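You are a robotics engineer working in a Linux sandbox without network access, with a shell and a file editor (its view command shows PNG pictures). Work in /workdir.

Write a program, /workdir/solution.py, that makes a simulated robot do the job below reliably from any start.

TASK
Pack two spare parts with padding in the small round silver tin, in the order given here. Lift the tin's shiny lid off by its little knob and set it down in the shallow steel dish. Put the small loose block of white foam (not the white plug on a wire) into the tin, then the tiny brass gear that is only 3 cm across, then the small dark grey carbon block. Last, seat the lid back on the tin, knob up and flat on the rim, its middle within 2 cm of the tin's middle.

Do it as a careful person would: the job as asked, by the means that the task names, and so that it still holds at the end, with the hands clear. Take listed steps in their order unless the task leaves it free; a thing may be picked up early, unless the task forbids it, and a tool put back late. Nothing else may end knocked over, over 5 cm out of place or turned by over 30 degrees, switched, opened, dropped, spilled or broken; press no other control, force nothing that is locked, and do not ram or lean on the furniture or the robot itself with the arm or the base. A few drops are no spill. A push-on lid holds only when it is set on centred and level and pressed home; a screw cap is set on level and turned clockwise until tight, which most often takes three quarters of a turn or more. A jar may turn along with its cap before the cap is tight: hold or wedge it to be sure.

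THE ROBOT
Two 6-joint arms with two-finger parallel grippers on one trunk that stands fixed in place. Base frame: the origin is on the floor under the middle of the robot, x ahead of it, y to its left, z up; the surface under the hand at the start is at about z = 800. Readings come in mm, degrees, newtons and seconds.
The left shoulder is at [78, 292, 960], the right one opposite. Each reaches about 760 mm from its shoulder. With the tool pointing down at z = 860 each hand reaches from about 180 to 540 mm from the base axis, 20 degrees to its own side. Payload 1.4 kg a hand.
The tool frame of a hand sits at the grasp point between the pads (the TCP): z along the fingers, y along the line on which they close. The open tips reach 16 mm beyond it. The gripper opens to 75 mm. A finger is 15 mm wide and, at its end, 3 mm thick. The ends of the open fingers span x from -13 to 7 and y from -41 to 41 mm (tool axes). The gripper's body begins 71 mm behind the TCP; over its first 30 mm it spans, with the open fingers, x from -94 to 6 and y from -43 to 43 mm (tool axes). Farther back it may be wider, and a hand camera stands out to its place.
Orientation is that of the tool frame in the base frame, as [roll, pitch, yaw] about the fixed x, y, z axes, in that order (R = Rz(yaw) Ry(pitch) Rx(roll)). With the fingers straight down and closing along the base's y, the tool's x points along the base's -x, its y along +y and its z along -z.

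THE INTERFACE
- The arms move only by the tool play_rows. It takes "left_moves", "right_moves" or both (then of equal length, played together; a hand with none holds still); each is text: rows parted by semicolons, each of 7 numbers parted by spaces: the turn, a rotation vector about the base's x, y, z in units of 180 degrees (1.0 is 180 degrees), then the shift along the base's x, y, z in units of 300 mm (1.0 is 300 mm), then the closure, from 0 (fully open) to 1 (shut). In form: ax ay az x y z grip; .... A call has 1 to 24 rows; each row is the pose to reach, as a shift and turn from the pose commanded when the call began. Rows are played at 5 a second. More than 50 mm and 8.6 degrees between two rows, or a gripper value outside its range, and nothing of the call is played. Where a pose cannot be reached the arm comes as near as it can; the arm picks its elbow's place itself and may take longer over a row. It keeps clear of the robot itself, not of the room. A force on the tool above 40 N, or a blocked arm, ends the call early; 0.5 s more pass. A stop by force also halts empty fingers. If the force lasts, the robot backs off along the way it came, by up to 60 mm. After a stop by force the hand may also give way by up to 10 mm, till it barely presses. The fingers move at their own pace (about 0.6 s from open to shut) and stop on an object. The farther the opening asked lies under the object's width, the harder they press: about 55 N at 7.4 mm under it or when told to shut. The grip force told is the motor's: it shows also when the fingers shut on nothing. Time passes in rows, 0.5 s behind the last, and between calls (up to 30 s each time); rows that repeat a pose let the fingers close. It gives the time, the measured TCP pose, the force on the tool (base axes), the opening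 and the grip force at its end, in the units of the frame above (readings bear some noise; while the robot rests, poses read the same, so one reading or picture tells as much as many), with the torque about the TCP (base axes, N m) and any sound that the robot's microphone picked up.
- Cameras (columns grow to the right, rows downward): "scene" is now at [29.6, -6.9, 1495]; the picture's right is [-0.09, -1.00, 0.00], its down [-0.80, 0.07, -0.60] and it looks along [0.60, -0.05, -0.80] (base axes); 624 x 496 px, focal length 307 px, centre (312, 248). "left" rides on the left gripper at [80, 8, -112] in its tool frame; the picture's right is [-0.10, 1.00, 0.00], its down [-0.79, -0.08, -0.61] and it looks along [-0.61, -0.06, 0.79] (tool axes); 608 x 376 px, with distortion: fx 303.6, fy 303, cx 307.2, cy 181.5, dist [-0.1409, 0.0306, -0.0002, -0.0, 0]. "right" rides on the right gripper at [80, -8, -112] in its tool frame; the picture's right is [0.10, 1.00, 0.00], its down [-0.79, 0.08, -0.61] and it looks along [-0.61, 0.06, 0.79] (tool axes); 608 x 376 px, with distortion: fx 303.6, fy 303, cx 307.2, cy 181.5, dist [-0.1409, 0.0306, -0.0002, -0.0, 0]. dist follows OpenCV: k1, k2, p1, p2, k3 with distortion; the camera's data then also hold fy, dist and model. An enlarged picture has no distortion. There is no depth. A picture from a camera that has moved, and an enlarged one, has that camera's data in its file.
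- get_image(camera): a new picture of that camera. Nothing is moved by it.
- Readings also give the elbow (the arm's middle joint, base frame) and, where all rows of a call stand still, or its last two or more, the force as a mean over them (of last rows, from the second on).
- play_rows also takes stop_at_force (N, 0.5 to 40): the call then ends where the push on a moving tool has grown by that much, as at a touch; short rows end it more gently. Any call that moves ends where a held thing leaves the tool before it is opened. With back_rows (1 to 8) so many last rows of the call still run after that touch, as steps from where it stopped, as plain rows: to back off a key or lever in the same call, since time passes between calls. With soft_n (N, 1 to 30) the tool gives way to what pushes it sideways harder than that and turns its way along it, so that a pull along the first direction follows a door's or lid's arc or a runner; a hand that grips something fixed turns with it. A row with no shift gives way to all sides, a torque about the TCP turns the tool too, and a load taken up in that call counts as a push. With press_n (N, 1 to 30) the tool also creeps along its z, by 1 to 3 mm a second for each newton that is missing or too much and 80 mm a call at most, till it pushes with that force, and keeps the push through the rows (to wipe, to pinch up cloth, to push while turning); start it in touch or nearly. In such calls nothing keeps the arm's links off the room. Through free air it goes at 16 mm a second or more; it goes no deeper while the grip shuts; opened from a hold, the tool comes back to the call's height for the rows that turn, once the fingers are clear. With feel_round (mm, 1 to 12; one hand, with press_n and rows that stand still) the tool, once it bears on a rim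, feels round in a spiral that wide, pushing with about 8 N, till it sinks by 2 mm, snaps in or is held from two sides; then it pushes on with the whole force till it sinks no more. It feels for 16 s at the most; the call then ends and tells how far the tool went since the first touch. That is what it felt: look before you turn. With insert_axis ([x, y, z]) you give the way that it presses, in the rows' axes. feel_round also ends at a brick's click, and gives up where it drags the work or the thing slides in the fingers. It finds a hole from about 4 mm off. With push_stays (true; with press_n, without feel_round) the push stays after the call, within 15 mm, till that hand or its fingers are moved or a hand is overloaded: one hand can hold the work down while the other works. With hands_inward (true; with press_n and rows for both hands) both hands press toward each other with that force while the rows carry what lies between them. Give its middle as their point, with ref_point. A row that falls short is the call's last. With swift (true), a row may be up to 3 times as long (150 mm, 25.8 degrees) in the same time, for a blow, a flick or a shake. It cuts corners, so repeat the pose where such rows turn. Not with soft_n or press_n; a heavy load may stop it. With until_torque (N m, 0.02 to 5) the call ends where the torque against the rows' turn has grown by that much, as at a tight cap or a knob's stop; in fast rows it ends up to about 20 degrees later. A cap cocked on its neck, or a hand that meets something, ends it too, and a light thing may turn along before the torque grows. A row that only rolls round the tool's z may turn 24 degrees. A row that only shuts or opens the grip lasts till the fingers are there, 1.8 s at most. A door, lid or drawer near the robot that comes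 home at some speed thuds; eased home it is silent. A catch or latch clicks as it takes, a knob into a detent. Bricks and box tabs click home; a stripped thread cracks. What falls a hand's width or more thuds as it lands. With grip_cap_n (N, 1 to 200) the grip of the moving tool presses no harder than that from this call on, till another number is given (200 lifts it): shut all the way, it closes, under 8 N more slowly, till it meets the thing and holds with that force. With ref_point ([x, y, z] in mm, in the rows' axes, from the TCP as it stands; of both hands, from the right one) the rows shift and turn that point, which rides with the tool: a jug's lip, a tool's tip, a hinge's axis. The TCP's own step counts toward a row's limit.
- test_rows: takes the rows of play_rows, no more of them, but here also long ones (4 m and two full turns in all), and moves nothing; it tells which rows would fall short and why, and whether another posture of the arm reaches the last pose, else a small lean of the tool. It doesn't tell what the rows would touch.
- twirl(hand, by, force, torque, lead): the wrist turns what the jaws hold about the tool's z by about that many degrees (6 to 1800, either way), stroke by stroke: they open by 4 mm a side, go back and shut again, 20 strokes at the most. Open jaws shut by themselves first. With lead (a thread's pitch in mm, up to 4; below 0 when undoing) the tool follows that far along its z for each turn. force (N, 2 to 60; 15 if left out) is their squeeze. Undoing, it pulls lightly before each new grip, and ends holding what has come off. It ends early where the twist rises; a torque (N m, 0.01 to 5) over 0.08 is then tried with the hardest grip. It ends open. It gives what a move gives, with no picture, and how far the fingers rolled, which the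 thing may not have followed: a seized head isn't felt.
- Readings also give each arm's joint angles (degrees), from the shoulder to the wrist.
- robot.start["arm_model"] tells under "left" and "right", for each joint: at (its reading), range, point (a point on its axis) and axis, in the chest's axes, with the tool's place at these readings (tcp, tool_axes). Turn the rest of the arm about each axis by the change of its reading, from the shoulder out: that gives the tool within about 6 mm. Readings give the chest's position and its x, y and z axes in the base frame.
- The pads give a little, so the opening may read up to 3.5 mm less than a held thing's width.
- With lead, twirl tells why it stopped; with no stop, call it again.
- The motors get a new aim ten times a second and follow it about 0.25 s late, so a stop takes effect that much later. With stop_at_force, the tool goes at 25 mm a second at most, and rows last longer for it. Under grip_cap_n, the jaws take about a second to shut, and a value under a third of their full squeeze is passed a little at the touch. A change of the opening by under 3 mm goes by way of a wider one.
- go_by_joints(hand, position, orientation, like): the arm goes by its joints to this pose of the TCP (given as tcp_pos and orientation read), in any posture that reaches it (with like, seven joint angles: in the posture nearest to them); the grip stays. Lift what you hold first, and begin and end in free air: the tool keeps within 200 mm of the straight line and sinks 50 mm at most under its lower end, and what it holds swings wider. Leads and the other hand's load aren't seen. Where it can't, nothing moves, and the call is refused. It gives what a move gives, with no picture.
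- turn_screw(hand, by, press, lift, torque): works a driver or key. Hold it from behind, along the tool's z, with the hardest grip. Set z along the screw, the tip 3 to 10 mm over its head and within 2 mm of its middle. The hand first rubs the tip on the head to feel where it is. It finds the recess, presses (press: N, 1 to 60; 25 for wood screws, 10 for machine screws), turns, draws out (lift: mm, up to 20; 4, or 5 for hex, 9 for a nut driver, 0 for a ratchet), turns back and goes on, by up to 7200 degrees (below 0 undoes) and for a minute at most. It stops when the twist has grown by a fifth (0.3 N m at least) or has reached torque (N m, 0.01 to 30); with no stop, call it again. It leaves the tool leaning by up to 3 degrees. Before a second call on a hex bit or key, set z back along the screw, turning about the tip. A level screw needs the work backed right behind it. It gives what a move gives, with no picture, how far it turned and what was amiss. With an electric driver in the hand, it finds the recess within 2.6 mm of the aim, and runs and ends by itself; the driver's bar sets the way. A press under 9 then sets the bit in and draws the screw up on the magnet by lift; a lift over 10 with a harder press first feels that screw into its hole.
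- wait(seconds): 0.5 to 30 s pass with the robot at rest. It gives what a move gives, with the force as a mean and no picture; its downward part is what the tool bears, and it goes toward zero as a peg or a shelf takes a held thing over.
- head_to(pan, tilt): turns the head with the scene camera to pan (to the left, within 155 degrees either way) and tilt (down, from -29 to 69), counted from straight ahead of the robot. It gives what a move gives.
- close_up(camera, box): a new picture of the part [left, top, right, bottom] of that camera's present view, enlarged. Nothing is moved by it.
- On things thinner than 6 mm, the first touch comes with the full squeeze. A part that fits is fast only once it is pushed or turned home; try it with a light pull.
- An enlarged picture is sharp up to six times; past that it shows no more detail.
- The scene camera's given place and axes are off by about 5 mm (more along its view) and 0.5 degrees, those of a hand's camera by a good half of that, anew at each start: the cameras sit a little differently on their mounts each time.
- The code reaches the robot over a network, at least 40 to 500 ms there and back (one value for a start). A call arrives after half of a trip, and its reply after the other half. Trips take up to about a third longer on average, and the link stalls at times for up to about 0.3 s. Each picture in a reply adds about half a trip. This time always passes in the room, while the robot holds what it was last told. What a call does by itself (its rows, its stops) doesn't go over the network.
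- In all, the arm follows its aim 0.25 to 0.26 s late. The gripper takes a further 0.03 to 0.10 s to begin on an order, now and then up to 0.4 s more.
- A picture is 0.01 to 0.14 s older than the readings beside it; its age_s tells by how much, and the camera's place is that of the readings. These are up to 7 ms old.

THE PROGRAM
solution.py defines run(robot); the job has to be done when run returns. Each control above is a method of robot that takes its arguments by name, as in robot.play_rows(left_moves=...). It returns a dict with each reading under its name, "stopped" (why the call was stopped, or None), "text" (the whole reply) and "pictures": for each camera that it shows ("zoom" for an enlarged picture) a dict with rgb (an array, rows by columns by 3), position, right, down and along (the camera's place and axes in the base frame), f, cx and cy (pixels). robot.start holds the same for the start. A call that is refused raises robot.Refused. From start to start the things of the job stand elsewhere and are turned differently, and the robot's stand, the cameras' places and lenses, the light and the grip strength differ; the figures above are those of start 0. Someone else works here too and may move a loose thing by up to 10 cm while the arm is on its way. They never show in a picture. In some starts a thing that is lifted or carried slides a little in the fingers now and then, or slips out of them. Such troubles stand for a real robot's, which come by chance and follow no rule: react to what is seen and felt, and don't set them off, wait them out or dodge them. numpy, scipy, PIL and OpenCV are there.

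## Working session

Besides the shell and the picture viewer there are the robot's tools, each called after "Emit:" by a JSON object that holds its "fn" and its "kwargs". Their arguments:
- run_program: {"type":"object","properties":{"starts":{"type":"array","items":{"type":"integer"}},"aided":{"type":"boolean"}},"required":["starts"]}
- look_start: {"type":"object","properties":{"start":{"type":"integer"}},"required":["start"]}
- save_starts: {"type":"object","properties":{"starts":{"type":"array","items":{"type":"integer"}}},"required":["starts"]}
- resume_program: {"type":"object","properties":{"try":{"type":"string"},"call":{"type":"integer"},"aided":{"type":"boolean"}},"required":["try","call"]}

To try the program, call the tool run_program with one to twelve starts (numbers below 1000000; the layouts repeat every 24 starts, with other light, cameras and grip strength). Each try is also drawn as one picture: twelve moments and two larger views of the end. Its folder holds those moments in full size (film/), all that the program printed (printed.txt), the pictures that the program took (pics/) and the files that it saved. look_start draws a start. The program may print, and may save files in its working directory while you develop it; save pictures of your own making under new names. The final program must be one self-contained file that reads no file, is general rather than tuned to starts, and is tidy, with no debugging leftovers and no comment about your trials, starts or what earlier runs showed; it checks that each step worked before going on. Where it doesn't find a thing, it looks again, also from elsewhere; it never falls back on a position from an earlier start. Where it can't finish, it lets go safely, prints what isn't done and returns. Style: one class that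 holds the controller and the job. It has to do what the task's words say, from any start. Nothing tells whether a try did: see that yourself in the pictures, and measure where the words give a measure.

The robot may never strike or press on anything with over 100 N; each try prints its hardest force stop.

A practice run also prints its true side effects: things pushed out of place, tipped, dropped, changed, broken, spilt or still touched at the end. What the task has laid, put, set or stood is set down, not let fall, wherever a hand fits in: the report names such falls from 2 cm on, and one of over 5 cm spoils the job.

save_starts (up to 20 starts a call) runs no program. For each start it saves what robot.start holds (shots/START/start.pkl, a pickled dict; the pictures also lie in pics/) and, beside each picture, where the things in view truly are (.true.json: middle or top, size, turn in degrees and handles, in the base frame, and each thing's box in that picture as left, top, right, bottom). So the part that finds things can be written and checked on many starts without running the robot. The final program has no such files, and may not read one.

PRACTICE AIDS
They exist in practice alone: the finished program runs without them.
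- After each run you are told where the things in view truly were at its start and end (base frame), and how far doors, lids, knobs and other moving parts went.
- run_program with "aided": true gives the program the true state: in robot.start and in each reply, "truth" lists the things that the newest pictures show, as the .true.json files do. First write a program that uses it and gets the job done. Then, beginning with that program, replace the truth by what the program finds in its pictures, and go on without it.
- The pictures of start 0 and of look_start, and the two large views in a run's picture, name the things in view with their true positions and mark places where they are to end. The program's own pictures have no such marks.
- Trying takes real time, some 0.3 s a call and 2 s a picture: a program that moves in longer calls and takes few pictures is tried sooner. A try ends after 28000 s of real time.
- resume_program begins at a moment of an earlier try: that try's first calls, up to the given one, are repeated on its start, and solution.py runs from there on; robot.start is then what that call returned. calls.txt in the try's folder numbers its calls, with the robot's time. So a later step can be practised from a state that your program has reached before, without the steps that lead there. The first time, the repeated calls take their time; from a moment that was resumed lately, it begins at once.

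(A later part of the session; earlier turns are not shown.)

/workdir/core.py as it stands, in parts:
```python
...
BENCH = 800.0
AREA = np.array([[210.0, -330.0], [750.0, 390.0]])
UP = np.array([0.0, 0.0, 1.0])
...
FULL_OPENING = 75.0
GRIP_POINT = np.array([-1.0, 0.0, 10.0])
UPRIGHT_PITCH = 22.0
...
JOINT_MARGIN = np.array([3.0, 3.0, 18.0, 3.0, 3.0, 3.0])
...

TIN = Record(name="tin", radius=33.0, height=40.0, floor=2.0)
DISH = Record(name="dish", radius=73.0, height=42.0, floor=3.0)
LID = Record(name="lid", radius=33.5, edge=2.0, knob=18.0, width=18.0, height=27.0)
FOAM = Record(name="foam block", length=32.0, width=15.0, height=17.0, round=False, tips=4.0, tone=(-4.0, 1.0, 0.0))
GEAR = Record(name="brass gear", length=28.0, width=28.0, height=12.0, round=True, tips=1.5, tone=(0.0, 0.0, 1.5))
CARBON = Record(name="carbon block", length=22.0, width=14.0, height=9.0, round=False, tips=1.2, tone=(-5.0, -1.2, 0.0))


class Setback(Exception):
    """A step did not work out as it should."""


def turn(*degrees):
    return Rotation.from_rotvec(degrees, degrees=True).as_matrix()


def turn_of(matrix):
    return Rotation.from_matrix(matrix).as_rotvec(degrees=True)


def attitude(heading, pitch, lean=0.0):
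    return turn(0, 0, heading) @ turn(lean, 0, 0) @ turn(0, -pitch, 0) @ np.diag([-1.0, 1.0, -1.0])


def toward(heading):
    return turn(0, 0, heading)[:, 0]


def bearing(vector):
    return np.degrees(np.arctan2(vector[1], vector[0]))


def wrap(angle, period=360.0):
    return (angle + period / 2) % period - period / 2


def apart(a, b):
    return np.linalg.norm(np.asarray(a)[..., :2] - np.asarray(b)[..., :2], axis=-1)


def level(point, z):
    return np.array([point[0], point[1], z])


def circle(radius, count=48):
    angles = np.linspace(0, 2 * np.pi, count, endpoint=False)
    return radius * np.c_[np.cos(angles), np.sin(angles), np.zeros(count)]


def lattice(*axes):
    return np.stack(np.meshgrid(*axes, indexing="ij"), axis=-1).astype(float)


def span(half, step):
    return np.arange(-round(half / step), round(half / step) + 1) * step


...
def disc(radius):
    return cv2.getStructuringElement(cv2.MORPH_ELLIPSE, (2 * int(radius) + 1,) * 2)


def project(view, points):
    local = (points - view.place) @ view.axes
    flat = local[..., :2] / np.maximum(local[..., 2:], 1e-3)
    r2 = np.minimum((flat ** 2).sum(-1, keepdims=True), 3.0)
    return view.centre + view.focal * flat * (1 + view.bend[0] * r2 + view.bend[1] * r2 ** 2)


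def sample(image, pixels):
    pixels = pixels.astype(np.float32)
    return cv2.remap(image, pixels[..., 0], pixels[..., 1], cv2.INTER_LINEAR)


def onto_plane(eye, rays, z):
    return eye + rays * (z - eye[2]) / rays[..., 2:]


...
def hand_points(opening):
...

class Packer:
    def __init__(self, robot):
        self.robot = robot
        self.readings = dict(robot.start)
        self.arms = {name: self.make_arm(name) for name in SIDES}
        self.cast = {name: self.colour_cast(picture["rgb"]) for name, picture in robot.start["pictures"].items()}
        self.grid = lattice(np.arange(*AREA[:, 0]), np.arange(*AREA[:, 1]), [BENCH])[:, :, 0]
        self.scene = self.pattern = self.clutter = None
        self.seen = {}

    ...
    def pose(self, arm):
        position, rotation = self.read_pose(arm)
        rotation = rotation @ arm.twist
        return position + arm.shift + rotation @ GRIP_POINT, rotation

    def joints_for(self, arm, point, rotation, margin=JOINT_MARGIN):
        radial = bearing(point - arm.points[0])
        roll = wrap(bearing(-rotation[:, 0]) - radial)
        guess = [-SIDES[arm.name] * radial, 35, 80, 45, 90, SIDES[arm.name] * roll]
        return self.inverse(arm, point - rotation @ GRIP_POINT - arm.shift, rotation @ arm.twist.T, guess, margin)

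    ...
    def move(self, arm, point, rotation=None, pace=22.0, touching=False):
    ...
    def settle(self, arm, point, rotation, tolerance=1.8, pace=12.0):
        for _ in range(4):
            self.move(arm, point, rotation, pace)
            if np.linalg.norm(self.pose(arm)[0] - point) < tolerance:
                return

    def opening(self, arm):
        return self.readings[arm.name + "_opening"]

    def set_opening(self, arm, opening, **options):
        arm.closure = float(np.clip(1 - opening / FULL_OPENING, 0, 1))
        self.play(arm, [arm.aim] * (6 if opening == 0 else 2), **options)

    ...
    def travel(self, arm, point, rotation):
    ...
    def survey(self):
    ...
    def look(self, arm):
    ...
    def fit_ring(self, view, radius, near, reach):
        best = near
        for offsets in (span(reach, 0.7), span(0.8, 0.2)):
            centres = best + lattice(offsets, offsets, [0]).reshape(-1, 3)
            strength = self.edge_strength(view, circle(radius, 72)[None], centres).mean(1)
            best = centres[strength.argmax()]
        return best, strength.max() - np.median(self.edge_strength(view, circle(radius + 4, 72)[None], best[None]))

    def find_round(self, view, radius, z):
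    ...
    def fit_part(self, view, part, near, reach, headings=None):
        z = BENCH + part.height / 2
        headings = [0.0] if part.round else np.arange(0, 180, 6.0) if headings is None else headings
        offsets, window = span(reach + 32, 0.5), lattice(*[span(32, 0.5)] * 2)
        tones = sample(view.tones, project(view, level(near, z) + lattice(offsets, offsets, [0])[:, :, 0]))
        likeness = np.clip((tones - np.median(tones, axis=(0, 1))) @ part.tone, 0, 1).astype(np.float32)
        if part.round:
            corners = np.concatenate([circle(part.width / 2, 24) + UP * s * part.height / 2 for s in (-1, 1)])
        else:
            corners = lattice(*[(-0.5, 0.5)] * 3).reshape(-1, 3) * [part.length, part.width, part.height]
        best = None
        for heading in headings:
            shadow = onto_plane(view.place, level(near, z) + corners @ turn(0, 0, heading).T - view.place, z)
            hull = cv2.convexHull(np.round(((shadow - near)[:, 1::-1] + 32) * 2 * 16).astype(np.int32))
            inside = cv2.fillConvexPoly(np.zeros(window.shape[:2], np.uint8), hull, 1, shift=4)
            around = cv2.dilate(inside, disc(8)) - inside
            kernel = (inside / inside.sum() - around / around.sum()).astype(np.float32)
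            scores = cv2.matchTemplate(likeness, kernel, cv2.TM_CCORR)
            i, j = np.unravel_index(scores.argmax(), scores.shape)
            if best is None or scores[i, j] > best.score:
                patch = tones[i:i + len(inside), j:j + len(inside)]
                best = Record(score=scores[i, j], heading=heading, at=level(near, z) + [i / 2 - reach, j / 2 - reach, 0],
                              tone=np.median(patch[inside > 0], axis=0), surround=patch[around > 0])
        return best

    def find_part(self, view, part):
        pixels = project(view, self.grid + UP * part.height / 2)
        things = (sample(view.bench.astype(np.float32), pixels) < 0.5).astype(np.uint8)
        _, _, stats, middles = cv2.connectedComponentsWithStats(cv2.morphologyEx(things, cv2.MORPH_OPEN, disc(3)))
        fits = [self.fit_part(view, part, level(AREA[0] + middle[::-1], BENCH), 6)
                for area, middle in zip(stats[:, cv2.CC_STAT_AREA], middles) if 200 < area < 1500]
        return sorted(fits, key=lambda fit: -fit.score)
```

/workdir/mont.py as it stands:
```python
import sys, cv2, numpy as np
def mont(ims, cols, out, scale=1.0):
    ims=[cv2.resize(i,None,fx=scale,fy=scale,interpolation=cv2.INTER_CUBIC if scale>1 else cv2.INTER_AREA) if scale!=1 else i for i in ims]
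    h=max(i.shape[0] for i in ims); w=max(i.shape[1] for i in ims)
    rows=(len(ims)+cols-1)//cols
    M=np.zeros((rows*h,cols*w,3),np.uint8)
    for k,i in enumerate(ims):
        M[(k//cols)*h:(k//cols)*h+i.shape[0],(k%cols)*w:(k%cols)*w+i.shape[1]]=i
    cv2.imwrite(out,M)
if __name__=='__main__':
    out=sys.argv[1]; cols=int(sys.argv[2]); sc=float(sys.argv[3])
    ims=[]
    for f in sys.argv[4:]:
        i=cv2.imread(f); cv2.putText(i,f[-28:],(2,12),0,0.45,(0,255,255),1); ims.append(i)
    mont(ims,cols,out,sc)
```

View /workdir/v/a.png

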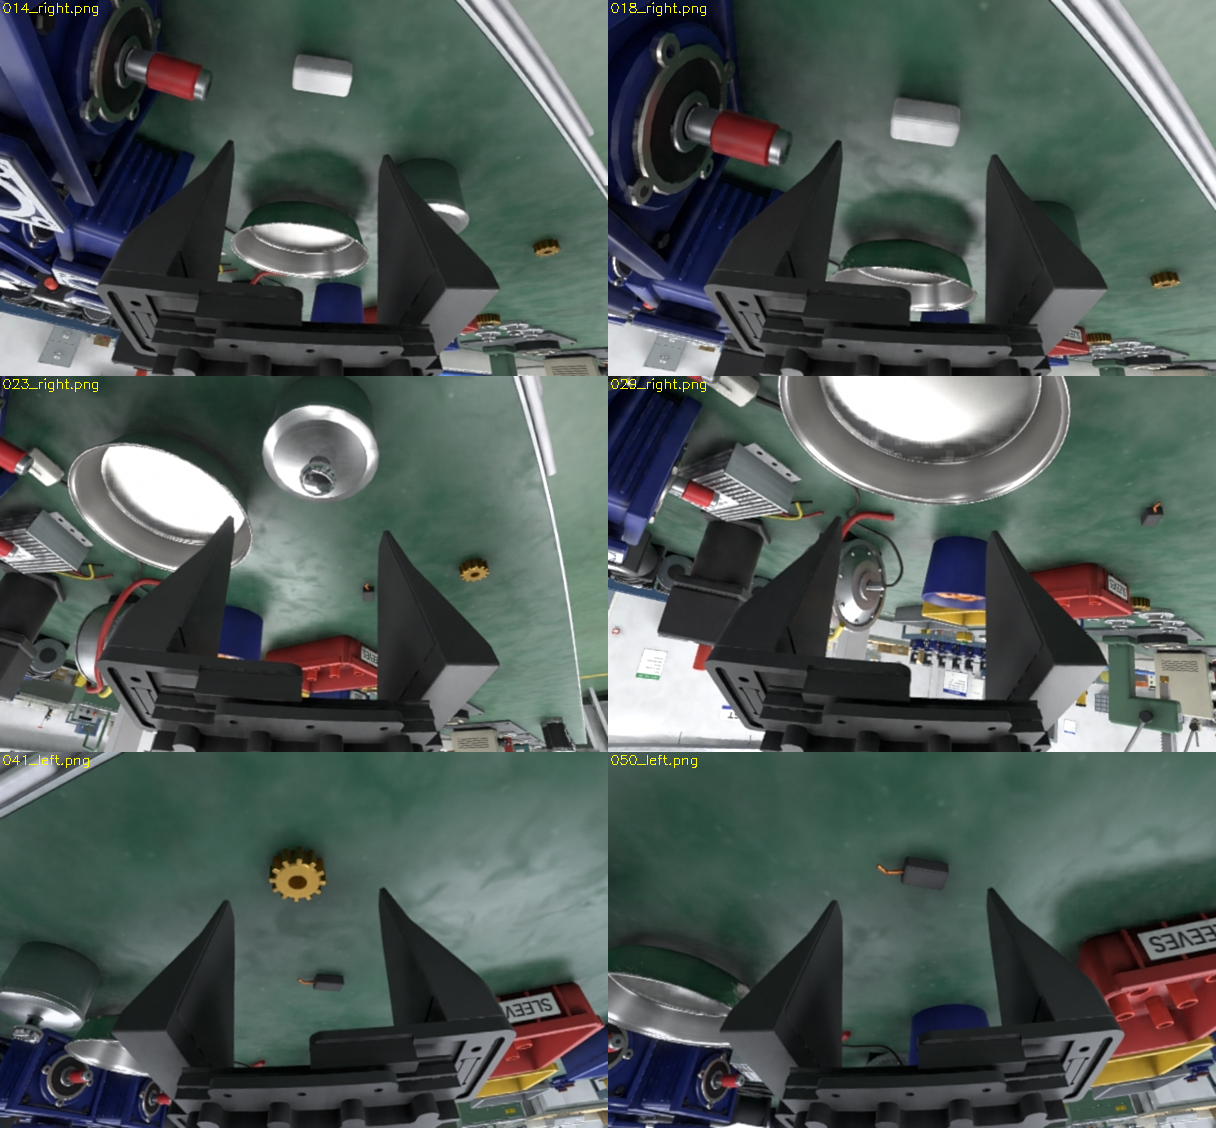

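```bash
cd /workdir && python3 - <<'E'
import json
d=json.load(open('shots/0/pics/000_scene.true.json')) if __import__('os').path.exists('shots/0/pics/000_scene.true.json') else None
import glob
print(glob.glob('shots/0/*/*true*')+glob.glob('shots/0/*true*'))
import pickle
st,log=pickle.load(open('runs/005_start0/log.pkl','rb'))
for t in st['truth']:
    if t['name'] in('dross tin','plug','steel parts dish','foam piece','brass pinion','carbon brush','white connector') or (t['name'] in ('worm gearbox','output shaft') and abs(t['centre'][0]-410)<20 and t['centre'][1]>-300): print(t)
print(st['arm_model']['left']['range'])
print([r['text'] for t,r in log if t=='go'][3])
E
```

```text
['shots/0/pics/000_scene.true.json', 'shots/0/pics/000_right.true.json', 'shots/0/pics/000_left.true.json']
{'name': 'plug', 'centre': [410.0, 0.0, 853.0], 'size': [68.0, 68.0, 27.0], 'yaw': -180.0, 'tilt': 0, 'foot_top_z': [840.0, 867.0], 'handles': [[410.0, 0.0, 862.0]]}
{'name': 'steel parts dish', 'centre': [550.0, -30.0, 821.0], 'size': [150.0, 146.0, 42.0], 'yaw': 180.0, 'tilt': 0, 'foot_top_z': [800.0, 842.0]}
{'name': 'foam piece', 'centre': [375.0, -139.0, 809.0], 'corners': [[377.0, -156.0, 814.0], [389.0, -150.0, 805.0], [373.0, -122.0, 805.0], [361.0, -129.0, 814.0]], 'top_z': 818.0}
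{'name': 'dross tin', 'centre': [410.0, 0.0, 820.0], 'size': [66.0, 66.0, 40.0], 'yaw': -180.0, 'tilt': 0, 'foot_top_z': [800.0, 840.0]}
{'name': 'brass pinion', 'centre': [381.0, 223.0, 806.0], 'size': [30.0, 30.0, 12.0], 'yaw': 38.0, 'tilt': 0, 'foot_top_z': [800.0, 812.0]}
{'name': 'carbon brush', 'centre': [499.0, 203.0, 804.0], 'size': [39.0, 14.0, 9.0], 'yaw': -120.0, 'tilt': 0, 'foot_top_z': [800.0, 809.0]}
{'name': 'worm gearbox', 'centre': [417.0, -269.0, 859.0], 'size': [114.0, 74.0, 119.0], 'yaw': -164.0, 'tilt': 0, 'foot_top_z': [800.0, 919.0]}
{'name': 'output shaft', 'centre': [396.0, -212.0, 850.0], 'moves': 'turns', 'axis': [0.28, -0.96, 0.0], 'pivot': [413.0, -270.0, 850.0], 'now': -0.0, 'shut_open': [-2.0, 2.0]}
[[-148.0, 173.0], [-88.0, 118.0], [0.0, 0.0], [2.0, 175.0], [-88.0, 88.0], [2.0, 178.0], [-118.0, 118.0]]
time: 6.1
left_tcp_pos: [289.7, 439.5, 1042.0]
left_orientation: [179.9, 14.7, -148.6]
left_wrist_force: [0.5, -0.7, -0.2]
left_moment: [0.04, 0.04, 0.05]
left_opening: 75.0
left_finger_force: 0.0
left_joint angles: [-31.2, -3.1, 0.0, 92.6, 75.8, 90.2, 0.2]
left_elbow: [65.1, 298.7, 1223.9]
right_tcp_pos: [289.3, -439.1, 1038.8]
right_orientation: [-180.0, 15.0, 148.7]
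right_wrist_force: [-4.2, 4.0, -5.3]
right_moment: [-0.03, 0.01, 0.03]
right_opening: 74.8
right_finger_force: 0.1
right_joint angles: [-31.2, -3.6, 0.0, 93.9, 74.7, 90.1, 0.1]
right_elbow: [64.6, -302.4, 1224.7]
right joints allow a turn about the tool's z of: [120.0, -120.0]
chest position: [-0.1, -0.1, 960.1]
chest axes: [[1.0, 0.0, 0.0], [0.0, 1.0, 0.0], [0.0, 0.0, 1.0]]
head pan, tilt: [-5.3, 53.3]
```

```bash
cd /workdir && python3 - <<'E'
s=open('core.py').read()
a=s.index('TIN = Record'); b=s.index('class Setback')
s=s[:a]+'''TIN = Record(name="tin", radius=33.0, height=40.0, floor=2.0)
DISH = Record(name="dish", radius=73.0, height=42.0, floor=3.0)
LID = Record(name="lid", length=67.0, width=67.0, height=6.0, round=True, grip=18.0, tips=8.0, force=30)
FOAM = Record(name="foam block", length=32.0, width=15.0, height=17.0, round=False, tips=5.0, force=15,
              tone=(-4.0, 1.0, 0.0))
GEAR = Record(name="brass gear", length=29.0, width=29.0, height=12.0, round=True, grip=29.0, tips=2.0, force=25,
              tone=(0.0, 0.0, 1.5))
CARBON = Record(name="carbon block", length=22.0, width=14.0, height=9.0, round=False, tips=1.0, force=20,
                tone=(-5.0, -1.2, 0.0))
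PARTS = (FOAM, GEAR, CARBON)


'''+s[b:]
s=s.replace('''class Packer:
''','''def corners_of(thing):
    if thing.round:
        return np.concatenate([circle(thing.width / 2, 24) + UP * z for z in (0, thing.height)])
    return lattice((-0.5, 0, 0.5), (-0.5, 0.5), (0, 1)).reshape(-1, 3) * [thing.length, thing.width, thing.height]


def gaps_to(points, spot):
    local = (points - spot.at) @ turn(0, 0, spot.heading)
    thing = spot.thing
    if thing in (TIN, DISH):
        beside = np.abs(apart(local, 0 * UP) - thing.radius + 1) - 1
    elif thing.round:
        beside = apart(local, 0 * UP) - thing.width / 2
    else:
        beside = (np.abs(local[..., :2]) - [thing.length / 2, thing.width / 2]).max(-1)
    gaps = np.stack([beside, local[..., 2] - (27 if thing is LID else thing.height)])
    return np.linalg.norm(np.maximum(gaps, 0), axis=0) + np.minimum(gaps.max(0), 0)


class Packer:
''')
s=s.replace('''        if part.round:
            corners = np.concatenate([circle(part.width / 2, 24) + UP * s * part.height / 2 for s in (-1, 1)])
        else:
            corners = lattice(*[(-0.5, 0.5)] * 3).reshape(-1, 3) * [part.length, part.width, part.height]
        best = None
''','''        corners, best = corners_of(part), None
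''').replace("onto_plane(view.place, level(near, z) + corners @","onto_plane(view.place, level(near, BENCH) + corners @")
s=s.replace("best = Record(score=scores[i, j], heading=heading, at=level(near, z) + [i / 2 - reach, j / 2 - reach, 0],\n                              tone","best = Record(thing=part, score=scores[i, j], heading=heading,\n                              at=level(near, BENCH) + [i / 2 - reach, j / 2 - reach, 0],\n                              tone")
s+='''
    # ------------------------------------------------------------------ planning

    def gap(self, points, *ignored):
        return min([gaps_to(points, spot).min() for spot in self.seen.values() if spot.thing not in ignored], default=99)

    def crowding(self, points):
        low = points[points[:, 2] < BENCH + 130]
        hidden = sample(self.scene.bench.astype(np.float32), project(self.scene, low[None]))[0] < 0.5
        return (hidden & (sample(self.clutter, (low[None, :, 1::-1] - AREA[0, ::-1]))[0] > 0.5)).sum()

    def map_clutter(self):
        things = (sample(self.scene.bench.astype(np.float32), project(self.scene, self.grid)) < 0.5).astype(np.uint8)
        for spot in self.seen.values():
            radius = spot.thing.radius if spot.thing in (TIN, DISH) else spot.thing.length / 2
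            for z in (0, 20, 45):
                middle = onto_plane(self.scene.place, level(spot.at, BENCH + z) - self.scene.place, BENCH)
                things[apart(self.grid, middle) < radius + 8] = 0
        self.clutter = cv2.dilate(cv2.morphologyEx(things, cv2.MORPH_OPEN, disc(5)), disc(15)).astype(np.float32)

    def reaches(self, arm, point, rotation, margin=JOINT_MARGIN):
        return self.joints_for(arm, point, rotation, margin)[1] < 1

    def grasps(self, arm, spot):
        thing, radial = spot.thing, bearing(spot.at - arm.points[0])
        if thing.round:
            ways = [(radial + roll, thing.grip, 0) for roll in span(105, 15)]
        else:
            ways = [(spot.heading + quarter + skew, thing.length if quarter % 180 else thing.width,
                     abs(skew) / 2 + (12 if quarter % 180 else 0)) for quarter in (0, 90, 180, 270) for skew in span(20, 10)]
        for heading, width, awkward in ways:
            roll = wrap(heading - radial)
            for pitch in (8, 15, 22, 27, 32, 37, 42) if abs(roll) < 108 else ():
                rotation = attitude(heading, pitch)
                hand = (hand_points(width + 18) - GRIP_POINT) @ rotation.T
                point = spot.at + UP * (thing.tips - hand[:, 2].min())
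                cost = (awkward + abs(roll) / 15 + abs(pitch - UPRIGHT_PITCH) / 3 + self.crowding(hand + point)
                        + 3 * max(7 - self.gap(hand + point, thing), 0))
                yield Record(arm=arm, point=point, rotation=rotation, width=width, pitch=pitch, heading=heading, cost=cost)

    def plan_grasp(self, spot, goal, arms):
        for grasp in sorted((g for arm in arms for g in self.grasps(arm, spot)), key=lambda g: g.cost):
            there = goal.at + grasp.point - spot.at
            radial = attitude(bearing(there - grasp.arm.points[0]), grasp.pitch + (0 if spot.thing is LID else 6))
            if all(self.reaches(grasp.arm, point + UP * z, rotation) for z in (0, 35)
                   for point, rotation in ((grasp.point, grasp.rotation), (there, radial))):
                return grasp
        raise Setback(f"the {spot.thing.name} is out of reach")

    def lid_settings(self, arm, vessel):
        foot = level(vessel.at, BENCH + (DISH.floor if vessel.thing is DISH else TIN.height))
        radial = bearing(foot - arm.points[0])
        for roll in span(60, 15):
            rotation = attitude(radial + roll, arm.load.pitch)
            point = foot - rotation @ arm.load.foot
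            hand = (hand_points(45) - GRIP_POINT) @ rotation.T + point
            cost = abs(roll) / 15 + self.crowding(hand) + 3 * max(7 - self.gap(hand, LID), 0)
            yield Record(point=point, rotation=rotation, foot=foot, way=UP, cost=cost)

    def part_settings(self, arm, tin):
        load, radial = arm.load, bearing(tin.at - arm.points[0])
        hand, body = hand_points(load.width + 4) - GRIP_POINT, corners_of(load.thing) @ load.axes.T + load.foot
        hand = hand[hand[:, 2] > -70]
        for roll in span(90, 15):
            upright = attitude(radial + roll, load.pitch)
            if load.thing is FOAM:
                across = upright @ load.axes[:, 1]
                options = [(side * across, 16, 0, lean) for side in (-1, 1) for lean in (15, 20)]
            elif load.thing is GEAR:
                away = toward(bearing(tin.at - self.seen[FOAM.name].at))
                options = [(away, offset, drop, lean) for offset in (4, 6, 8, 10) for drop in (0, 4) for lean in (0, 8, 16)]
            else:
                away = self.seen[GEAR.name].at - tin.at
                options = [(toward(bearing(away)), apart(away, 0 * UP), GEAR.height, 0)]
            for side, offset, lift, lean in options:
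                tilt = turn(*lean * np.cross(side, UP))
                rotation = tilt @ upright
                foot = tin.at + offset * side + UP * (TIN.floor + lift)
                point = foot - rotation @ load.foot
                point[2] += foot[2] - (point + body @ rotation.T)[:, 2].min()
                gap = self.gap(np.r_[hand, body] @ rotation.T + point, load.thing, *([GEAR] * (load.thing is CARBON)))
                cost = abs(roll) / 30 + lean / 5 + lift / 3 - 3 * min(gap, 3)
                yield Record(point=point, rotation=rotation, foot=foot, way=tilt @ UP, cost=cost, gap=gap,
                             why=(roll, offset, lift, lean))

    def plan_setting(self, arm, vessel):
        settings = self.lid_settings if arm.load.thing is LID else self.part_settings
        for setting in sorted(settings(arm, vessel), key=lambda s: s.cost):
            if all(self.reaches(arm, setting.point + setting.way * z, setting.rotation) for z in (0, 50)):
                return setting
        raise Setback(f"the {vessel.thing.name} is out of reach")

    # ------------------------------------------------------------------ handling

    def refit(self, arm, spot):
        view = self.look(arm)
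        thing = spot.thing
        if thing in PARTS:
            fit = self.fit_part(view, thing, spot.at, 12)
            at, heading, good = fit.at, fit.heading, fit.score > 0.45
        else:
            radius, rim = (LID.width / 2, 2) if thing is LID else (thing.radius, thing.height)
            at, contrast = self.fit_ring(view, radius, spot.at + UP * rim, 8)
            at, heading, good = at - UP * rim, 0.0, True
        if not good:
            raise Setback(f"the {thing.name} is no longer where it was seen")
        self.seen[thing.name] = Record(thing=thing, at=at, heading=heading)
        return self.seen[thing.name]

    def pick(self, thing, goal):
        spot = self.seen[thing.name]
        grasp = self.plan_grasp(spot, goal, self.arms.values())
        arm = grasp.arm
        self.set_opening(arm, FULL_OPENING)
        self.travel(arm, grasp.point + UP * 50, grasp.rotation)
        grasp = self.plan_grasp(self.refit(arm, spot), goal, [arm])
        self.set_opening(arm, grasp.width + 18)
        self.settle(arm, grasp.point + UP * 24, grasp.rotation)
        spot = self.refit(arm, self.seen[thing.name])
        point = level(spot.at, grasp.point[2])
        self.settle(arm, point, grasp.rotation)
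        self.set_opening(arm, 0, grip_cap_n=thing.force)
        if not grasp.width - 7 < self.opening(arm) < grasp.width + 6:
            raise Setback(f"the fingers missed the {thing.name}")
        point, rotation = self.pose(arm)
        heading = grasp.heading + 90 * round(wrap(spot.heading - grasp.heading) / 90)
        foot = spot.at + rotation[:, 1] * ((point - spot.at) @ rotation[:, 1])
        arm.load = Record(thing=thing, width=self.opening(arm), pitch=grasp.pitch, foot=(foot - point) @ rotation,
                          axes=rotation.T @ turn(0, 0, heading))
        del self.seen[thing.name]
        return arm

    def put(self, arm, vessel):
        load = arm.load
        point, rotation = self.pose(arm)
        above = BENCH + 54 - (rotation @ load.foot)[2]
        self.move(arm, level(point, above), rotation, pace=12)
        setting = self.plan_setting(arm, self.seen[vessel.name])
        self.move(arm, setting.point + setting.way * (above - setting.point[2]) / setting.way[2], setting.rotation, pace=16)
        self.refit(arm, self.seen[vessel.name])
        setting = self.plan_setting(arm, self.seen[vessel.name])
        entry = setting.point + setting.way * (above - 5 - setting.point[2]) / setting.way[2]
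        self.settle(arm, entry, setting.rotation)
        self.move(arm, setting.point + setting.way * 6, setting.rotation, pace=6)
        self.move(arm, setting.point - setting.way * 1, setting.rotation, pace=4, touching=True)
        point, rotation = self.pose(arm)
        self.set_opening(arm, load.width + (25 if load.thing is LID else 7))
        self.seen[load.thing.name] = Record(thing=load.thing, at=level(point + rotation @ load.foot, setting.foot[2]),
                                            heading=bearing(rotation @ load.axes[:, 0]))
        arm.load = None
        self.move(arm, entry + setting.way * 12, setting.rotation, pace=8)

    def run(self):
        view = self.survey()
        lid = self.find_round(view, LID.width / 2, BENCH + 42)[0]
        dish = self.find_round(view, DISH.radius, BENCH + 42)[0]
        self.seen = {part.name: self.find_part(view, part)[0] for part in PARTS}
        for thing, at in ((LID, level(lid, BENCH + 40)), (TIN, level(lid, BENCH)), (DISH, level(dish, BENCH))):
            self.seen[thing.name] = Record(thing=thing, at=at, heading=0.0)
        self.map_clutter()
        for thing, vessel in ((LID, DISH), (FOAM, TIN), (GEAR, TIN), (CARBON, TIN), (LID, TIN)):
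            arm = self.pick(thing, self.seen[vessel.name])
            self.put(arm, vessel)
            self.look(arm)
            self.survey()


def run(robot):
    Packer(robot).run()
'''
open('core.py','w').write(s)
E
cat > tail.py <<'E'


import pickle as _pk, functools as _ft, traceback as _tb
np.set_printoptions(suppress=True, linewidth=250, precision=1)
_L = []; _LOG = []; _D = [0]
def _s(v):
    if isinstance(v, Record):
        if hasattr(v, 'limits') or hasattr(v, 'height'): return v.name
        if hasattr(v, 'logs'): return 'view%s' % (getattr(v, 'quality', ''),)
        return '{' + ' '.join(f'{k}={_s(x)}' for k, x in vars(v).items() if k not in ('surround', 'rotation', 'axes')) + '}'
    if isinstance(v, np.ndarray):
        return 'R' if v.shape == (3, 3) else str(v.round(2 if np.abs(v).max() < 3 else 1).tolist()) if v.size < 8 else 'arr'
    if isinstance(v, (float, np.floating)): return f'{v:.2f}'
    if isinstance(v, (tuple, list)): return '(' + ','.join(_s(x) for x in v[:4]) + ')'
    return str(v)[:40]
def _wrap(name):
    f = getattr(Packer, name)
    def g(self, *a, **k):
        i = len(_L); _L.append(None); _D[0] += 1; r = 'EXC'
        try:
            r = f(self, *a, **k); return r
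        finally:
            _D[0] -= 1; x = ''
            if name in ('move', 'set_opening'):
                arm = a[0]; x = f' op={self.opening(arm)} ff={self.readings[arm.name+"_finger_force"]} F={self.readings[arm.name+"_wrist_force"]}'
                if name == 'move': x = ' err=' + _s(self.pose(arm)[0] - a[1]) + x
            if name == 'look': x = f' mount={_s(a[0].mount)} shift={_s(a[0].shift)} twist={_s(turn_of(a[0].twist))}'
            _L[i] = f'{len(_LOG):3d} {self.readings["time"]:5.0f} ' + ' ' * _D[0] + f'{name}({",".join(_s(v) for v in a if _s(v) != "R")})' + ('' if r is None else ' -> ' + _s(r)) + x
    setattr(Packer, name, g)
for _n in _TRACE:
    if hasattr(Packer, _n): _wrap(_n)
_call = Packer.call
def _c(self, control, **k):
    r = _call(self, control, **k)
    if r.get('pictures'):
        _LOG.append((control, k, dict(self.readings), _pk.loads(_pk.dumps((self.seen, self.arms)))))
    else:
        _LOG.append((control, k, {**self.readings, 'pictures': {}}, None))
    extra = [l for l in r['text'].split('\n') if not l.startswith(('time', 'left_', 'right_', 'chest', 'head', 'left joints', 'right joints'))]
    if control == 'play_rows' and (extra or r['stopped']): _L.append(f'      !! {r["stopped"]} {extra}')
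    if r.get('truth'):
        _L.append('      T ' + ' '.join(f"{t['name'].split()[-1]}{[round(v) for v in t['centre']]}t{t.get('tilt', '')}z{t.get('foot_top_z', [0, t.get('top_z')])[1]}" for t in r['truth'] if t['name'] in ('dross tin', 'plug', 'foam piece', 'brass pinion', 'carbon brush')))
    return r
Packer.call = _c
_print = print
def print(*a):
    _L.append('      PRINT ' + ' '.join(map(str, a))); _print(*a)
def run(robot):
    p = Packer(robot)
    try:
        p.run()
    except Exception:
        _L.append(_tb.format_exc()); _print(_tb.format_exc()[-300:])
    open('log.txt', 'w').write('\n'.join(str(l) for l in _L) + '\n')
    _pk.dump((robot.start, _LOG), open('log.pkl', 'wb'))
E
cat > mk.sh <<'E'
#!/bin/bash
cd /workdir
(cat core.py; echo "_TRACE='survey take_stock look refit fit_ring move set_opening plan_grasp plan_setting pick put park find_round weigh_up search recover'.split()"; cat tail.py) > solution.py
python3 -c "import ast;ast.parse(open('/workdir/solution.py').read())"
E
chmod +x mk.sh; ./mk.sh
```

```text
(no output)
```

Emit:
{"fn": "run_program", "kwargs": {"starts": [0], "aided": true}}

```text
start 0: the program ran to its end; ended at 78 s after 50 calls; force stops 0; side effects: foam bit is still touched; picture: runs/006_start0/film.png
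truly, at the start (base frame, mm): plug middle [410.0, 0.0, 853.0], turned -180.0 degrees; steel parts dish middle [550.0, -30.0, 821.0], turned 180.0 degrees; foam piece middle [375.0, -139.0, 809.0]; dross tin middle [410.0, 0.0, 820.0], turned -180.0 degrees; brass pinion middle [381.0, 223.0, 806.0], turned 38.0 degrees; carbon brush middle [499.0, 203.0, 804.0], turned -120.0 degrees; worm gearbox middle [417.0, -269.0, 859.0], turned -164.0 degrees; output shaft middle [396.0, -212.0, 850.0], turned to -0.0 degrees (shut -2.0, open 2.0); worm gearbox middle [413.0, -453.0, 859.0], turned -80.0 degrees; output shaft middle [414.0, -457.0, 850.0], turned to 0.0 degrees (shut -2.0, open 2.0); output shaft middle [332.0, -511.0, 850.0], turned to -0.0 degrees (shut -2.0, open 2.0); output shaft middle [519.0, -276.0, 850.0], turned to -0.0 degrees (shut -2.0, open 2.0); worm gearbox middle [541.0, -333.0, 859.0], turned -162.0 degrees; worm gearbox middle [321.0, -571.0, 859.0], turned 166.0 degrees; worm gearbox middle [575.0, -207.0, 859.0], turned -178.0 degrees; output shaft middle [569.0, -146.0, 850.0], turned to -0.0 degrees (shut -2.0, open 2.0)
truly, at the end (base frame, mm): plug middle [551.0, -36.0, 827.0], turned 170.0 degrees; steel parts dish middle [550.0, -30.0, 821.0], turned -180.0 degrees; foam piece middle [376.0, -139.0, 809.0]; dross tin middle [410.0, 0.0, 820.0], turned -180.0 degrees; carbon brush middle [499.0, 203.0, 804.0], turned -120.0 degrees; output shaft middle [396.0, -212.0, 850.0], turned to -0.0 degrees (shut -2.0, open 2.0); worm gearbox middle [417.0, -269.0, 859.0], turned -164.0 degrees; output shaft middle [569.0, -146.0, 850.0], turned to -0.0 degrees (shut -2.0, open 2.0); output shaft middle [519.0, -276.0, 850.0], turned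 to -0.0 degrees (shut -2.0, open 2.0); worm gearbox middle [575.0, -207.0, 859.0], turned -178.0 degrees; white connector middle [626.0, -132.0, 808.0], turned -108.0 degrees; worm gearbox middle [541.0, -333.0, 859.0], turned -162.0 degrees; worm gearbox middle [413.0, -453.0, 859.0], turned -80.0 degrees; output shaft middle [332.0, -511.0, 850.0], turned to -0.0 degrees (shut -2.0, open 2.0); output shaft middle [414.0, -457.0, 850.0], turned to 0.0 degrees (shut -2.0, open 2.0); worm gearbox middle [321.0, -571.0, 859.0], turned 166.0 degrees
truly, parts that move: output shaft turns from -2 (shut) to 2 (open) degrees: -0 at the start, -0 to -0 on the way, -0 at the end; output shaft turns from -2 (shut) to 2 (open) degrees: 0 at the start, 0 to 0 on the way, 0 at the end; output shaft turns from -2 (shut) to 2 (open) degrees: -0 at the start, -0 to -0 on the way, -0 at the end; output shaft turns from -2 (shut) to 2 (open) degrees: -0 at the start, -0 to -0 on the way, -0 at the end; output shaft turns from -2 (shut) to 2 (open) degrees: -0 at the start, -0 to -0 on the way, -0 at the end; output shaft turns from -2 (shut) to 2 (open) degrees: -0 at the start, -0 to -0 on the way, -0 at the end
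on.py", line 630, in run
    arm = self.pick(thing, self.seen[vessel.name])
  File "solution.py", line 659, in g
    r = f(self, *a, **k); return r
  File "solution.py", line 592, in pick
    raise Setback(f"the fingers missed the {thing.name}")
<run_path>.Setback: the fingers missed the foam block
```

```bash
cd /workdir && cut -c1-260 runs/006_start0/log.txt | head -80; ls runs/006_start0/pics/*.png
```

```text
 10     8 survey() -> view
  1     2  park(left)
  1     2   move(left,[280.0, 340.0, 1035.0]) err=[-1.53, 1.17, 0.41] op=75.0 ff=0.1 F=[2.9, -0.6, 2.3]
      T plug[410, 0, 853]t0z867.0 piece[375, -139, 809]tz818.0 tin[410, 0, 820]t0z840.0 pinion[381, 223, 806]t0z812.0 brush[499, 203, 804]t0z809.0
  4     7  park(right)
  2     3   move(right,[306.3, -300.5, 890.0]) err=[1.45, 0.4, 2.51] op=74.8 ff=0.1 F=[1.3, -1.2, -0.7]
      T plug[410, 0, 853]t0z867.0 piece[375, -139, 809]tz818.0 tin[410, 0, 820]t0z840.0 pinion[381, 223, 806]t0z812.0 brush[499, 203, 804]t0z809.0
  3     5   move(right,[307.8, -300.1, 985.0]) err=[0.32, -0.3, -0.59] op=74.8 ff=0.1 F=[-1.4, -0.1, -0.7]
      T plug[410, 0, 853]t0z867.0 piece[375, -139, 809]tz818.0 tin[410, 0, 820]t0z840.0 pinion[381, 223, 806]t0z812.0 brush[499, 203, 804]t0z809.0
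  4     7   move(right,[280.0, -340.0, 1035.0]) err=[-1.75, -1.16, -0.3] op=74.8 ff=0.1 F=[0.1, 0.7, -0.4]
      T plug[410, 0, 853]t0z867.0 piece[375, -139, 809]tz818.0 tin[410, 0, 820]t0z840.0 pinion[381, 223, 806]t0z812.0 brush[499, 203, 804]t0z809.0
      T plug[410, 0, 853]t0z867.0 piece[375, -139, 809]tz818.0 tin[410, 0, 820]t0z840.0 pinion[381, 223, 806]t0z812.0 brush[499, 203, 804]t0z809.0
      T plug[410, 0, 853]t0z867.0 piece[375, -139, 809]tz818.0 tin[410, 0, 820]t0z840.0 pinion[381, 223, 806]t0z812.0 brush[499, 203, 804]t0z809.0
      T plug[410, 0, 853]t0z867.0 piece[375, -139, 809]tz818.0 tin[410, 0, 820]t0z840.0 pinion[381, 223, 806]t0z812.0 brush[499, 203, 804]t0z809.0
      T plug[410, 0, 853]t0z867.0 piece[375, -139, 809]tz818.0 tin[410, 0, 820]t0z840.0 pinion[381, 223, 806]t0z812.0 brush[499, 203, 804]t0z809.0
      T plug[410, 0, 853]t0z867.0 piece[375, -139, 809]tz818.0 tin[410, 0, 820]t0z840.0 pinion[381, 223, 806]t0z812.0 brush[499, 203, 804]t0z809.0
      T plug[410, 0, 853]t0z867.0 piece[375, -139, 809]tz818.0 tin[410, 0, 820]t0z840.0 pinion[381, 223, 806]t0z812.0 brush[499, 203, 804]t0z809.0
 10     8 find_round(view,33.50,842.00) -> ([412.3, -2.1, 842.0],1.00)
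 10     8  fit_ring(view,33.50,[412.0, -3.0, 842.0],4) -> ([412.3, -2.1, 842.0],0.80)
 10     8 find_round(view,73.00,842.00) -> ([547.2, -31.2, 842.0],0.96)
 10     8  fit_ring(view,73.00,[550.0, -31.0, 842.0],4) -> ([547.2, -31.2, 842.0],0.49)
 19    29 pick(lid,{thing=dish at=[547.2, -31.2, 800.0] heading=0.00}) -> right
 10     8  plan_grasp({thing=lid at=[412.3, -2.1, 840.0] heading=0.00},{thing=dish at=[547.2, -31.2, 800.0] heading=0.00},dict_values([namespace(name='left', zero) -> {arm=right point=[412.3, -2.1, 856.2] width=18.00 pitch=22 heading=40.22 cost=0.00}
 11    13  set_opening(right,75.00) op=74.8 ff=0.0 F=[1.6, 0.3, 0.4]
      T plug[410, 0, 853]t0z867.0 piece[375, -139, 809]tz818.0 tin[410, 0, 820]t0z840.0 pinion[381, 223, 806]t0z812.0 brush[499, 203, 804]t0z809.0
 11    13  park(left)
 12    16  move(right,[412.3, -2.1, 975.0]) err=[-0.96, 1.0, -2.01] op=74.8 ff=0.1 F=[-4.7, -5.1, -2.4]
      T plug[410, 0, 853]t0z867.0 piece[375, -139, 809]tz818.0 tin[410, 0, 820]t0z840.0 pinion[381, 223, 806]t0z812.0 brush[499, 203, 804]t0z809.0
 13    18  move(right,[412.3, -2.1, 906.2]) err=[-0.53, -0.61, -1.79] op=74.8 ff=0.0 F=[0.9, 0.4, 1.2]
      T plug[410, 0, 853]t0z867.0 piece[375, -139, 809]tz818.0 tin[410, 0, 820]t0z840.0 pinion[381, 223, 806]t0z812.0 brush[499, 203, 804]t0z809.0
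 14    18  refit(right,{thing=lid at=[412.3, -2.1, 840.0] heading=0.00}) -> {thing=lid at=[412.5, -1.2, 840.0] heading=0.00}
 14    18   look(right) -> view(459, 529) mount=[-2.22, 1.08, -0.03] shift=[1.3, 3.3, 1.2] twist=[2.1, -1.4, -5.4]
      T plug[410, 0, 853]t0z867.0 piece[375, -139, 809]tz818.0 tin[410, 0, 820]t0z840.0 pinion[381, 223, 806]t0z812.0 brush[499, 203, 804]t0z809.0
 14    18   fit_ring(view(459, 529),33.50,[412.3, -2.1, 842.0],8) -> ([412.5, -1.2, 842.0],0.57)
 14    18  plan_grasp({thing=lid at=[412.5, -1.2, 840.0] heading=0.00},{thing=dish at=[547.2, -31.2, 800.0] heading=0.00},(right)) -> {arm=right point=[412.5, -1.2, 856.2] width=18.00 pitch=22 heading=40.29 cost=0.00}
 15    22  set_opening(right,36.00) op=36.2 ff=0.1 F=[-0.1, 0.4, 1.3]
      T plug[410, 0, 853]t0z867.0 piece[375, -139, 809]tz818.0 tin[410, 0, 820]t0z840.0 pinion[381, 223, 806]t0z812.0 brush[499, 203, 804]t0z809.0
 16    23  move(right,[412.5, -1.2, 880.2],12.00) err=[-0.45, -0.93, -0.46] op=36.2 ff=0.0 F=[3.5, 2.7, 2.3]
      T plug[410, 0, 853]t0z867.0 piece[375, -139, 809]tz818.0 tin[410, 0, 820]t0z840.0 pinion[381, 223, 806]t0z812.0 brush[499, 203, 804]t0z809.0
 17    23  refit(right,{thing=lid at=[412.5, -1.2, 840.0] heading=0.00}) -> {thing=lid at=[412.5, -1.0, 840.0] heading=0.00}
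 17    23   look(right) -> view(447, 494) mount=[-2.22, 1.08, -0.03] shift=[1.3, 3.1, 0.5] twist=[2.1, -1.6, -5.6]
      T plug[410, 0, 853]t0z867.0 piece[375, -139, 809]tz818.0 tin[410, 0, 820]t0z840.0 pinion[381, 223, 806]t0z812.0 brush[499, 203, 804]t0z809.0
 17    23   fit_ring(view(447, 494),33.50,[412.5, -1.2, 842.0],8) -> ([412.5, -1.0, 842.0],0.50)
 18    26  move(right,[412.5, -1.0, 856.2],12.00) err=[-0.92, 0.47, -1.26] op=36.2 ff=0.0 F=[-0.3, -0.2, 2.2]
      T plug[410, 0, 853]t0z867.0 piece[375, -139, 809]tz818.0 tin[410, 0, 820]t0z840.0 pinion[381, 223, 806]t0z812.0 brush[499, 203, 804]t0z809.0
 19    29  set_opening(right,0) op=19.1 ff=26.6 F=[-0.6, 0.3, 3.2]
      T plug[410, 0, 854]t0z867.0 piece[375, -139, 809]tz818.0 tin[410, 0, 820]t0z840.0 pinion[381, 223, 806]t0z812.0 brush[499, 203, 804]t0z809.0
 27    43 put(right,dish)
 20    30  move(right,[411.5, -0.2, 868.8]) err=[-1.7, -2.3, -5.8] op=19.1 ff=26.4 F=[1.1, 0.2, -2.7]
      T plug[408, -2, 861]t1z875.0 piece[375, -139, 809]tz818.0 tin[410, 0, 820]t0z840.0 pinion[381, 223, 806]t0z812.0 brush[499, 203, 804]t0z809.0
 20    30  plan_setting(right,{thing=dish at=[547.2, -31.2, 800.0] heading=0.00}) -> {point=[546.9, -31.4, 817.8] foot=[547.2, -31.2, 803.0] way=[0.0, 0.0, 1.0] cost=0.00}
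 21    33  move(right,[546.9, -31.4, 868.8]) err=[1.5, 2.7, 3.3] op=19.1 ff=26.8 F=[3.6, 2.3, 1.2]
      T plug[544, -28, 870]t1z884.0 piece[375, -139, 809]tz818.0 tin[410, 0, 820]t0z840.0 pinion[381, 223, 806]t0z812.0 brush[499, 203, 804]t0z809.0
 22    33  refit(right,{thing=dish at=[547.2, -31.2, 800.0] heading=0.00}) -> {thing=dish at=[549.8, -32.1, 800.0] heading=0.00}
 22    33   look(right) -> view(241, 276) mount=[-2.22, 1.08, -0.03] shift=[-1.3, 3.6, -0.2] twist=[1.9, -1.4, -5.5]
      T plug[544, -28, 870]t1z884.0 piece[375, -139, 809]tz818.0 tin[410, 0, 820]t0z840.0 pinion[381, 223, 806]t0z812.0 brush[499, 203, 804]t0z809.0
 22    33   fit_ring(view(241, 276),73.00,[547.2, -31.2, 842.0],8) -> ([549.8, -32.1, 842.0],0.36)
 22    33  plan_setting(right,{thing=dish at=[549.8, -32.1, 800.0] heading=0.00}) -> {point=[549.5, -32.3, 817.8] foot=[549.8, -32.1, 803.0] way=[0.0, 0.0, 1.0] cost=0.00}
 23    36  move(right,[549.5, -32.3, 863.8],12.00) err=[-1.09, 0.03, -0.95] op=19.1 ff=27.1 F=[-0.4, 0.0, 0.4]
      T plug[547, -32, 862]t0z875.0 piece[375, -139, 809]tz818.0 tin[410, 0, 820]t0z840.0 pinion[381, 223, 806]t0z812.0 brush[499, 203, 804]t0z809.0
 24    38  move(right,[549.5, -32.3, 823.8]) err=[-2.5, 0.5, 4.6] op=19.1 ff=26.3 F=[-6.8, -3.3, 0.4]
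      T plug[546, -32, 828]t0z841.0 piece[375, -139, 809]tz818.0 tin[410, 0, 820]t0z840.0 pinion[381, 223, 806]t0z812.0 brush[499, 203, 804]t0z809.0
 25    40  move(right,[549.5, -32.3, 816.8]) err=[-2.1, 0.2, 11.2] op=19.1 ff=26.2 F=[0.0, -0.1, 4.6]
      T plug[546, -32, 827]t0z841.0 piece[375, -139, 809]tz818.0 tin[410, 0, 820]t0z840.0 pinion[381, 223, 806]t0z812.0 brush[499, 203, 804]t0z809.0
 26    41  set_opening(right,44.10) op=44.6 ff=0.0 F=[-0.7, -0.6, 3.0]
      T plug[551, -36, 827]t0z841.0 piece[375, -139, 809]tz818.0 tin[410, 0, 820]t0z840.0 pinion[381, 223, 806]t0z812.0 brush[499, 203, 804]t0z809.0
 27    43  move(right,[549.5, -32.3, 875.8]) err=[2.3, 1.9, 3.1] op=44.6 ff=0.0 F=[1.9, 0.6, 0.9]
      T plug[551, -36, 827]t0z841.0 piece[375, -139, 809]tz818.0 tin[410, 0, 820]t0z840.0 pinion[381, 223, 806]t0z812.0 brush[499, 203, 804]t0z809.0
 28    43 look(right) -> view(240, 288) mount=[-2.22, 1.08, -0.03] shift=[-1.3, 3.8, -0.1] twist=[1.9, -1.6, -5.3]
      T plug[551, -36, 827]t0z841.0 piece[375, -139, 809]tz818.0 tin[410, 0, 820]t0z840.0 pinion[381, 223, 806]t0z812.0 brush[499, 203, 804]t0z809.0
 37    52 survey() -> view
 28    43  park(left)
 31    51  park(right)
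 29    46   move(right,[551.7, -30.2, 890.0]) err=[0.52, 0.47, -2.1] op=44.6 ff=0.1 F=[0.1, 1.2, -1.2]
      T plug[551, -36, 827]t0z841.0 piece[375, -139, 809]tz818.0 tin[410, 0, 820]t0z840.0 pinion[381, 223, 806]t0z812.0 brush[499, 203, 804]t0z809.0
 30    48   move(right,[552.2, -29.7, 985.0]) err=[3.4, 3.0, 16.9] op=44.6 ff=0.0 F=[-3.2, -1.7, -0.9]
      T plug[551, -36, 827]t0z841.0 piece[375, -139, 809]tz818.0 tin[410, 0, 820]t0z840.0 pinion[381, 223, 806]t0z812.0 brush[499, 203, 804]t0z809.0
 31    51   move(right,[280.0, -340.0, 1035.0]) err=[4.4, -2.4, 5.1] op=44.6 ff=0.2 F=[1.2, 1.1, 0.7]
      T plug[551, -36, 827]t0z841.0 piece[375, -139, 809]tz818.0 tin[410, 0, 820]t0z840.0 pinion[381, 223, 806]t0z812.0 brush[499, 203, 804]t0z809.0
      T plug[551, -36, 827]t0z841.0 piece[375, -139, 809]tz818.0 tin[410, 0, 820]t0z840.0 pinion[381, 223, 806]t0z812.0 brush[499, 203, 804]t0z809.0
runs/006_start0/pics/000_left.png
runs/006_start0/pics/000_right.png
runs/006_start0/pics/000_scene.png
runs/006_start0/pics/007_scene.png
runs/006_start0/pics/008_zoom.png
runs/006_start0/pics/009_zoom.png
runs/006_start0/pics/010_zoom.png
runs/006_start0/pics/011_zoom.png
runs/006_start0/pics/016_right.png
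runs/006_start0/pics/020_right.png
runs/006_start0/pics/026_right.png
runs/006_start0/pics/034_right.png
runs/006_start0/pics/040_scene.png
runs/006_start0/pics/041_zoom.png
runs/006_start0/pics/042_zoom.png
runs/006_start0/pics/043_zoom.png
runs/006_start0/pics/044_zoom.png
runs/006_start0/pics/049_left.png
runs/006_start0/pics/056_left.png
```

```bash
cd /workdir && python3 - <<'E'
s=open('tail.py').read()
s=s.replace("        _L.append('      T ' + ","        t_ = ('      T ' + ").replace("    return r\nPacker.call","        if t_ != _D[1]: _L.append(t_); _D[1] = t_\n    return r\nPacker.call").replace("_D = [0]","_D = [0, '']")
s=s.replace("""' '.join(f"{t['name'].split()[-1]}""","""' '.join(f"{t['name'].split()[-1][:3]}""")
open('tail.py','w').write(s)
E
tail -n +81 runs/006_start0/log.txt | grep -v '^      T' | cut -c1-240 | head -24; cd runs/006_start0/pics;  python3 /workdir/mont.py /workdir/v/a.png 2 1 020_right.png 026_right.png 034_right.png 056_left.png 042_zoom.png 043_zoom.png
```

```text
 50    78 pick(foam block,{thing=tin at=[412.3, -2.1, 800.0] heading=0.00}) -> EXC
 37    52  plan_grasp({thing=foam block score=0.88 heading=120.00 at=[378.1, -140.0, 800.0] tone=[0.0, 5.300000190734863, 0.0]},{thing=tin at=[412.3, -2.1, 800.0] heading=0.00},dict_values([namespace(name='left', zero) -> {arm=left point=[3
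 38    56  set_opening(left,75.00) op=75.0 ff=0.0 F=[0.7, 0.0, 1.3]
 38    56  park(right)
 39    61  move(left,[378.1, -140.0, 975.0]) err=[-0.34, -1.58, -1.72] op=75.0 ff=0.1 F=[-3.9, 4.8, -2.1]
 40    63  move(left,[378.1, -140.0, 863.2]) err=[-1.1, 0.4, -4.8] op=75.0 ff=0.1 F=[-1.6, 1.3, 0.7]
 41    63  refit(left,{thing=foam block score=0.88 heading=120.00 at=[378.1, -140.0, 800.0] tone=[0.0, 5.300000190734863, 0.0]}) -> {thing=foam block at=[377.6, -140.5, 800.0] heading=120.00}
 41    63   look(left) -> view(152, 190) mount=[-0.1, -1.1, 3.2] shift=[3.0, 7.2, -6.0] twist=[-0.66, 1.65, -1.08]
 41    63  plan_grasp({thing=foam block at=[377.6, -140.5, 800.0] heading=120.00},{thing=tin at=[412.3, -2.1, 800.0] heading=0.00},(left)) -> {arm=left point=[377.6, -140.5, 813.2] width=15.00 pitch=22 heading=300.00 cost=0.39}
 42    66  set_opening(left,33.00) op=33.2 ff=0.1 F=[-2.6, 4.5, -0.2]
 43    67  move(left,[377.6, -140.5, 837.2],12.00) err=[-1.6, 3.1, -9.4] op=33.2 ff=0.1 F=[3.5, -4.5, -0.5]
 44    68  move(left,[377.6, -140.5, 837.2],12.00) err=[-0.7, 1.4, -6.5] op=33.2 ff=0.0 F=[1.8, -1.5, -0.9]
 45    69  move(left,[377.6, -140.5, 837.2],12.00) err=[0.43, 0.46, -2.81] op=33.2 ff=0.0 F=[4.1, -7.2, -0.5]
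 46    70  move(left,[377.6, -140.5, 837.2],12.00) err=[0.27, -0.74, 2.5] op=33.2 ff=0.0 F=[-1.8, 3.7, -1.4]
 47    70  refit(left,{thing=foam block at=[377.6, -140.5, 800.0] heading=120.00}) -> {thing=foam block at=[377.6, -140.5, 800.0] heading=120.00}
 47    70   look(left) -> view(147, 180) mount=[-0.1, -1.1, 3.2] shift=[4.4, 8.9, -7.0] twist=[-0.59, 1.83, -1.16]
 48    73  move(left,[377.6, -140.5, 813.2],12.00) err=[-0.42, 0.68, -2.81] op=33.2 ff=0.0 F=[-2.4, 5.1, 1.5]
 49    74  move(left,[377.6, -140.5, 813.2],12.00) err=[0.32, 0.33, 0.13] op=33.2 ff=0.0 F=[7.6, -11.3, -1.1]
 50    78  set_opening(left,0) op=0.7 ff=44.4 F=[1.1, -1.4, 0.0]
Traceback (most recent call last):
  File "solution.py", line 689, in run
    p.run()
    ~~~~~^^
  File "solution.py", line 630, in run
```

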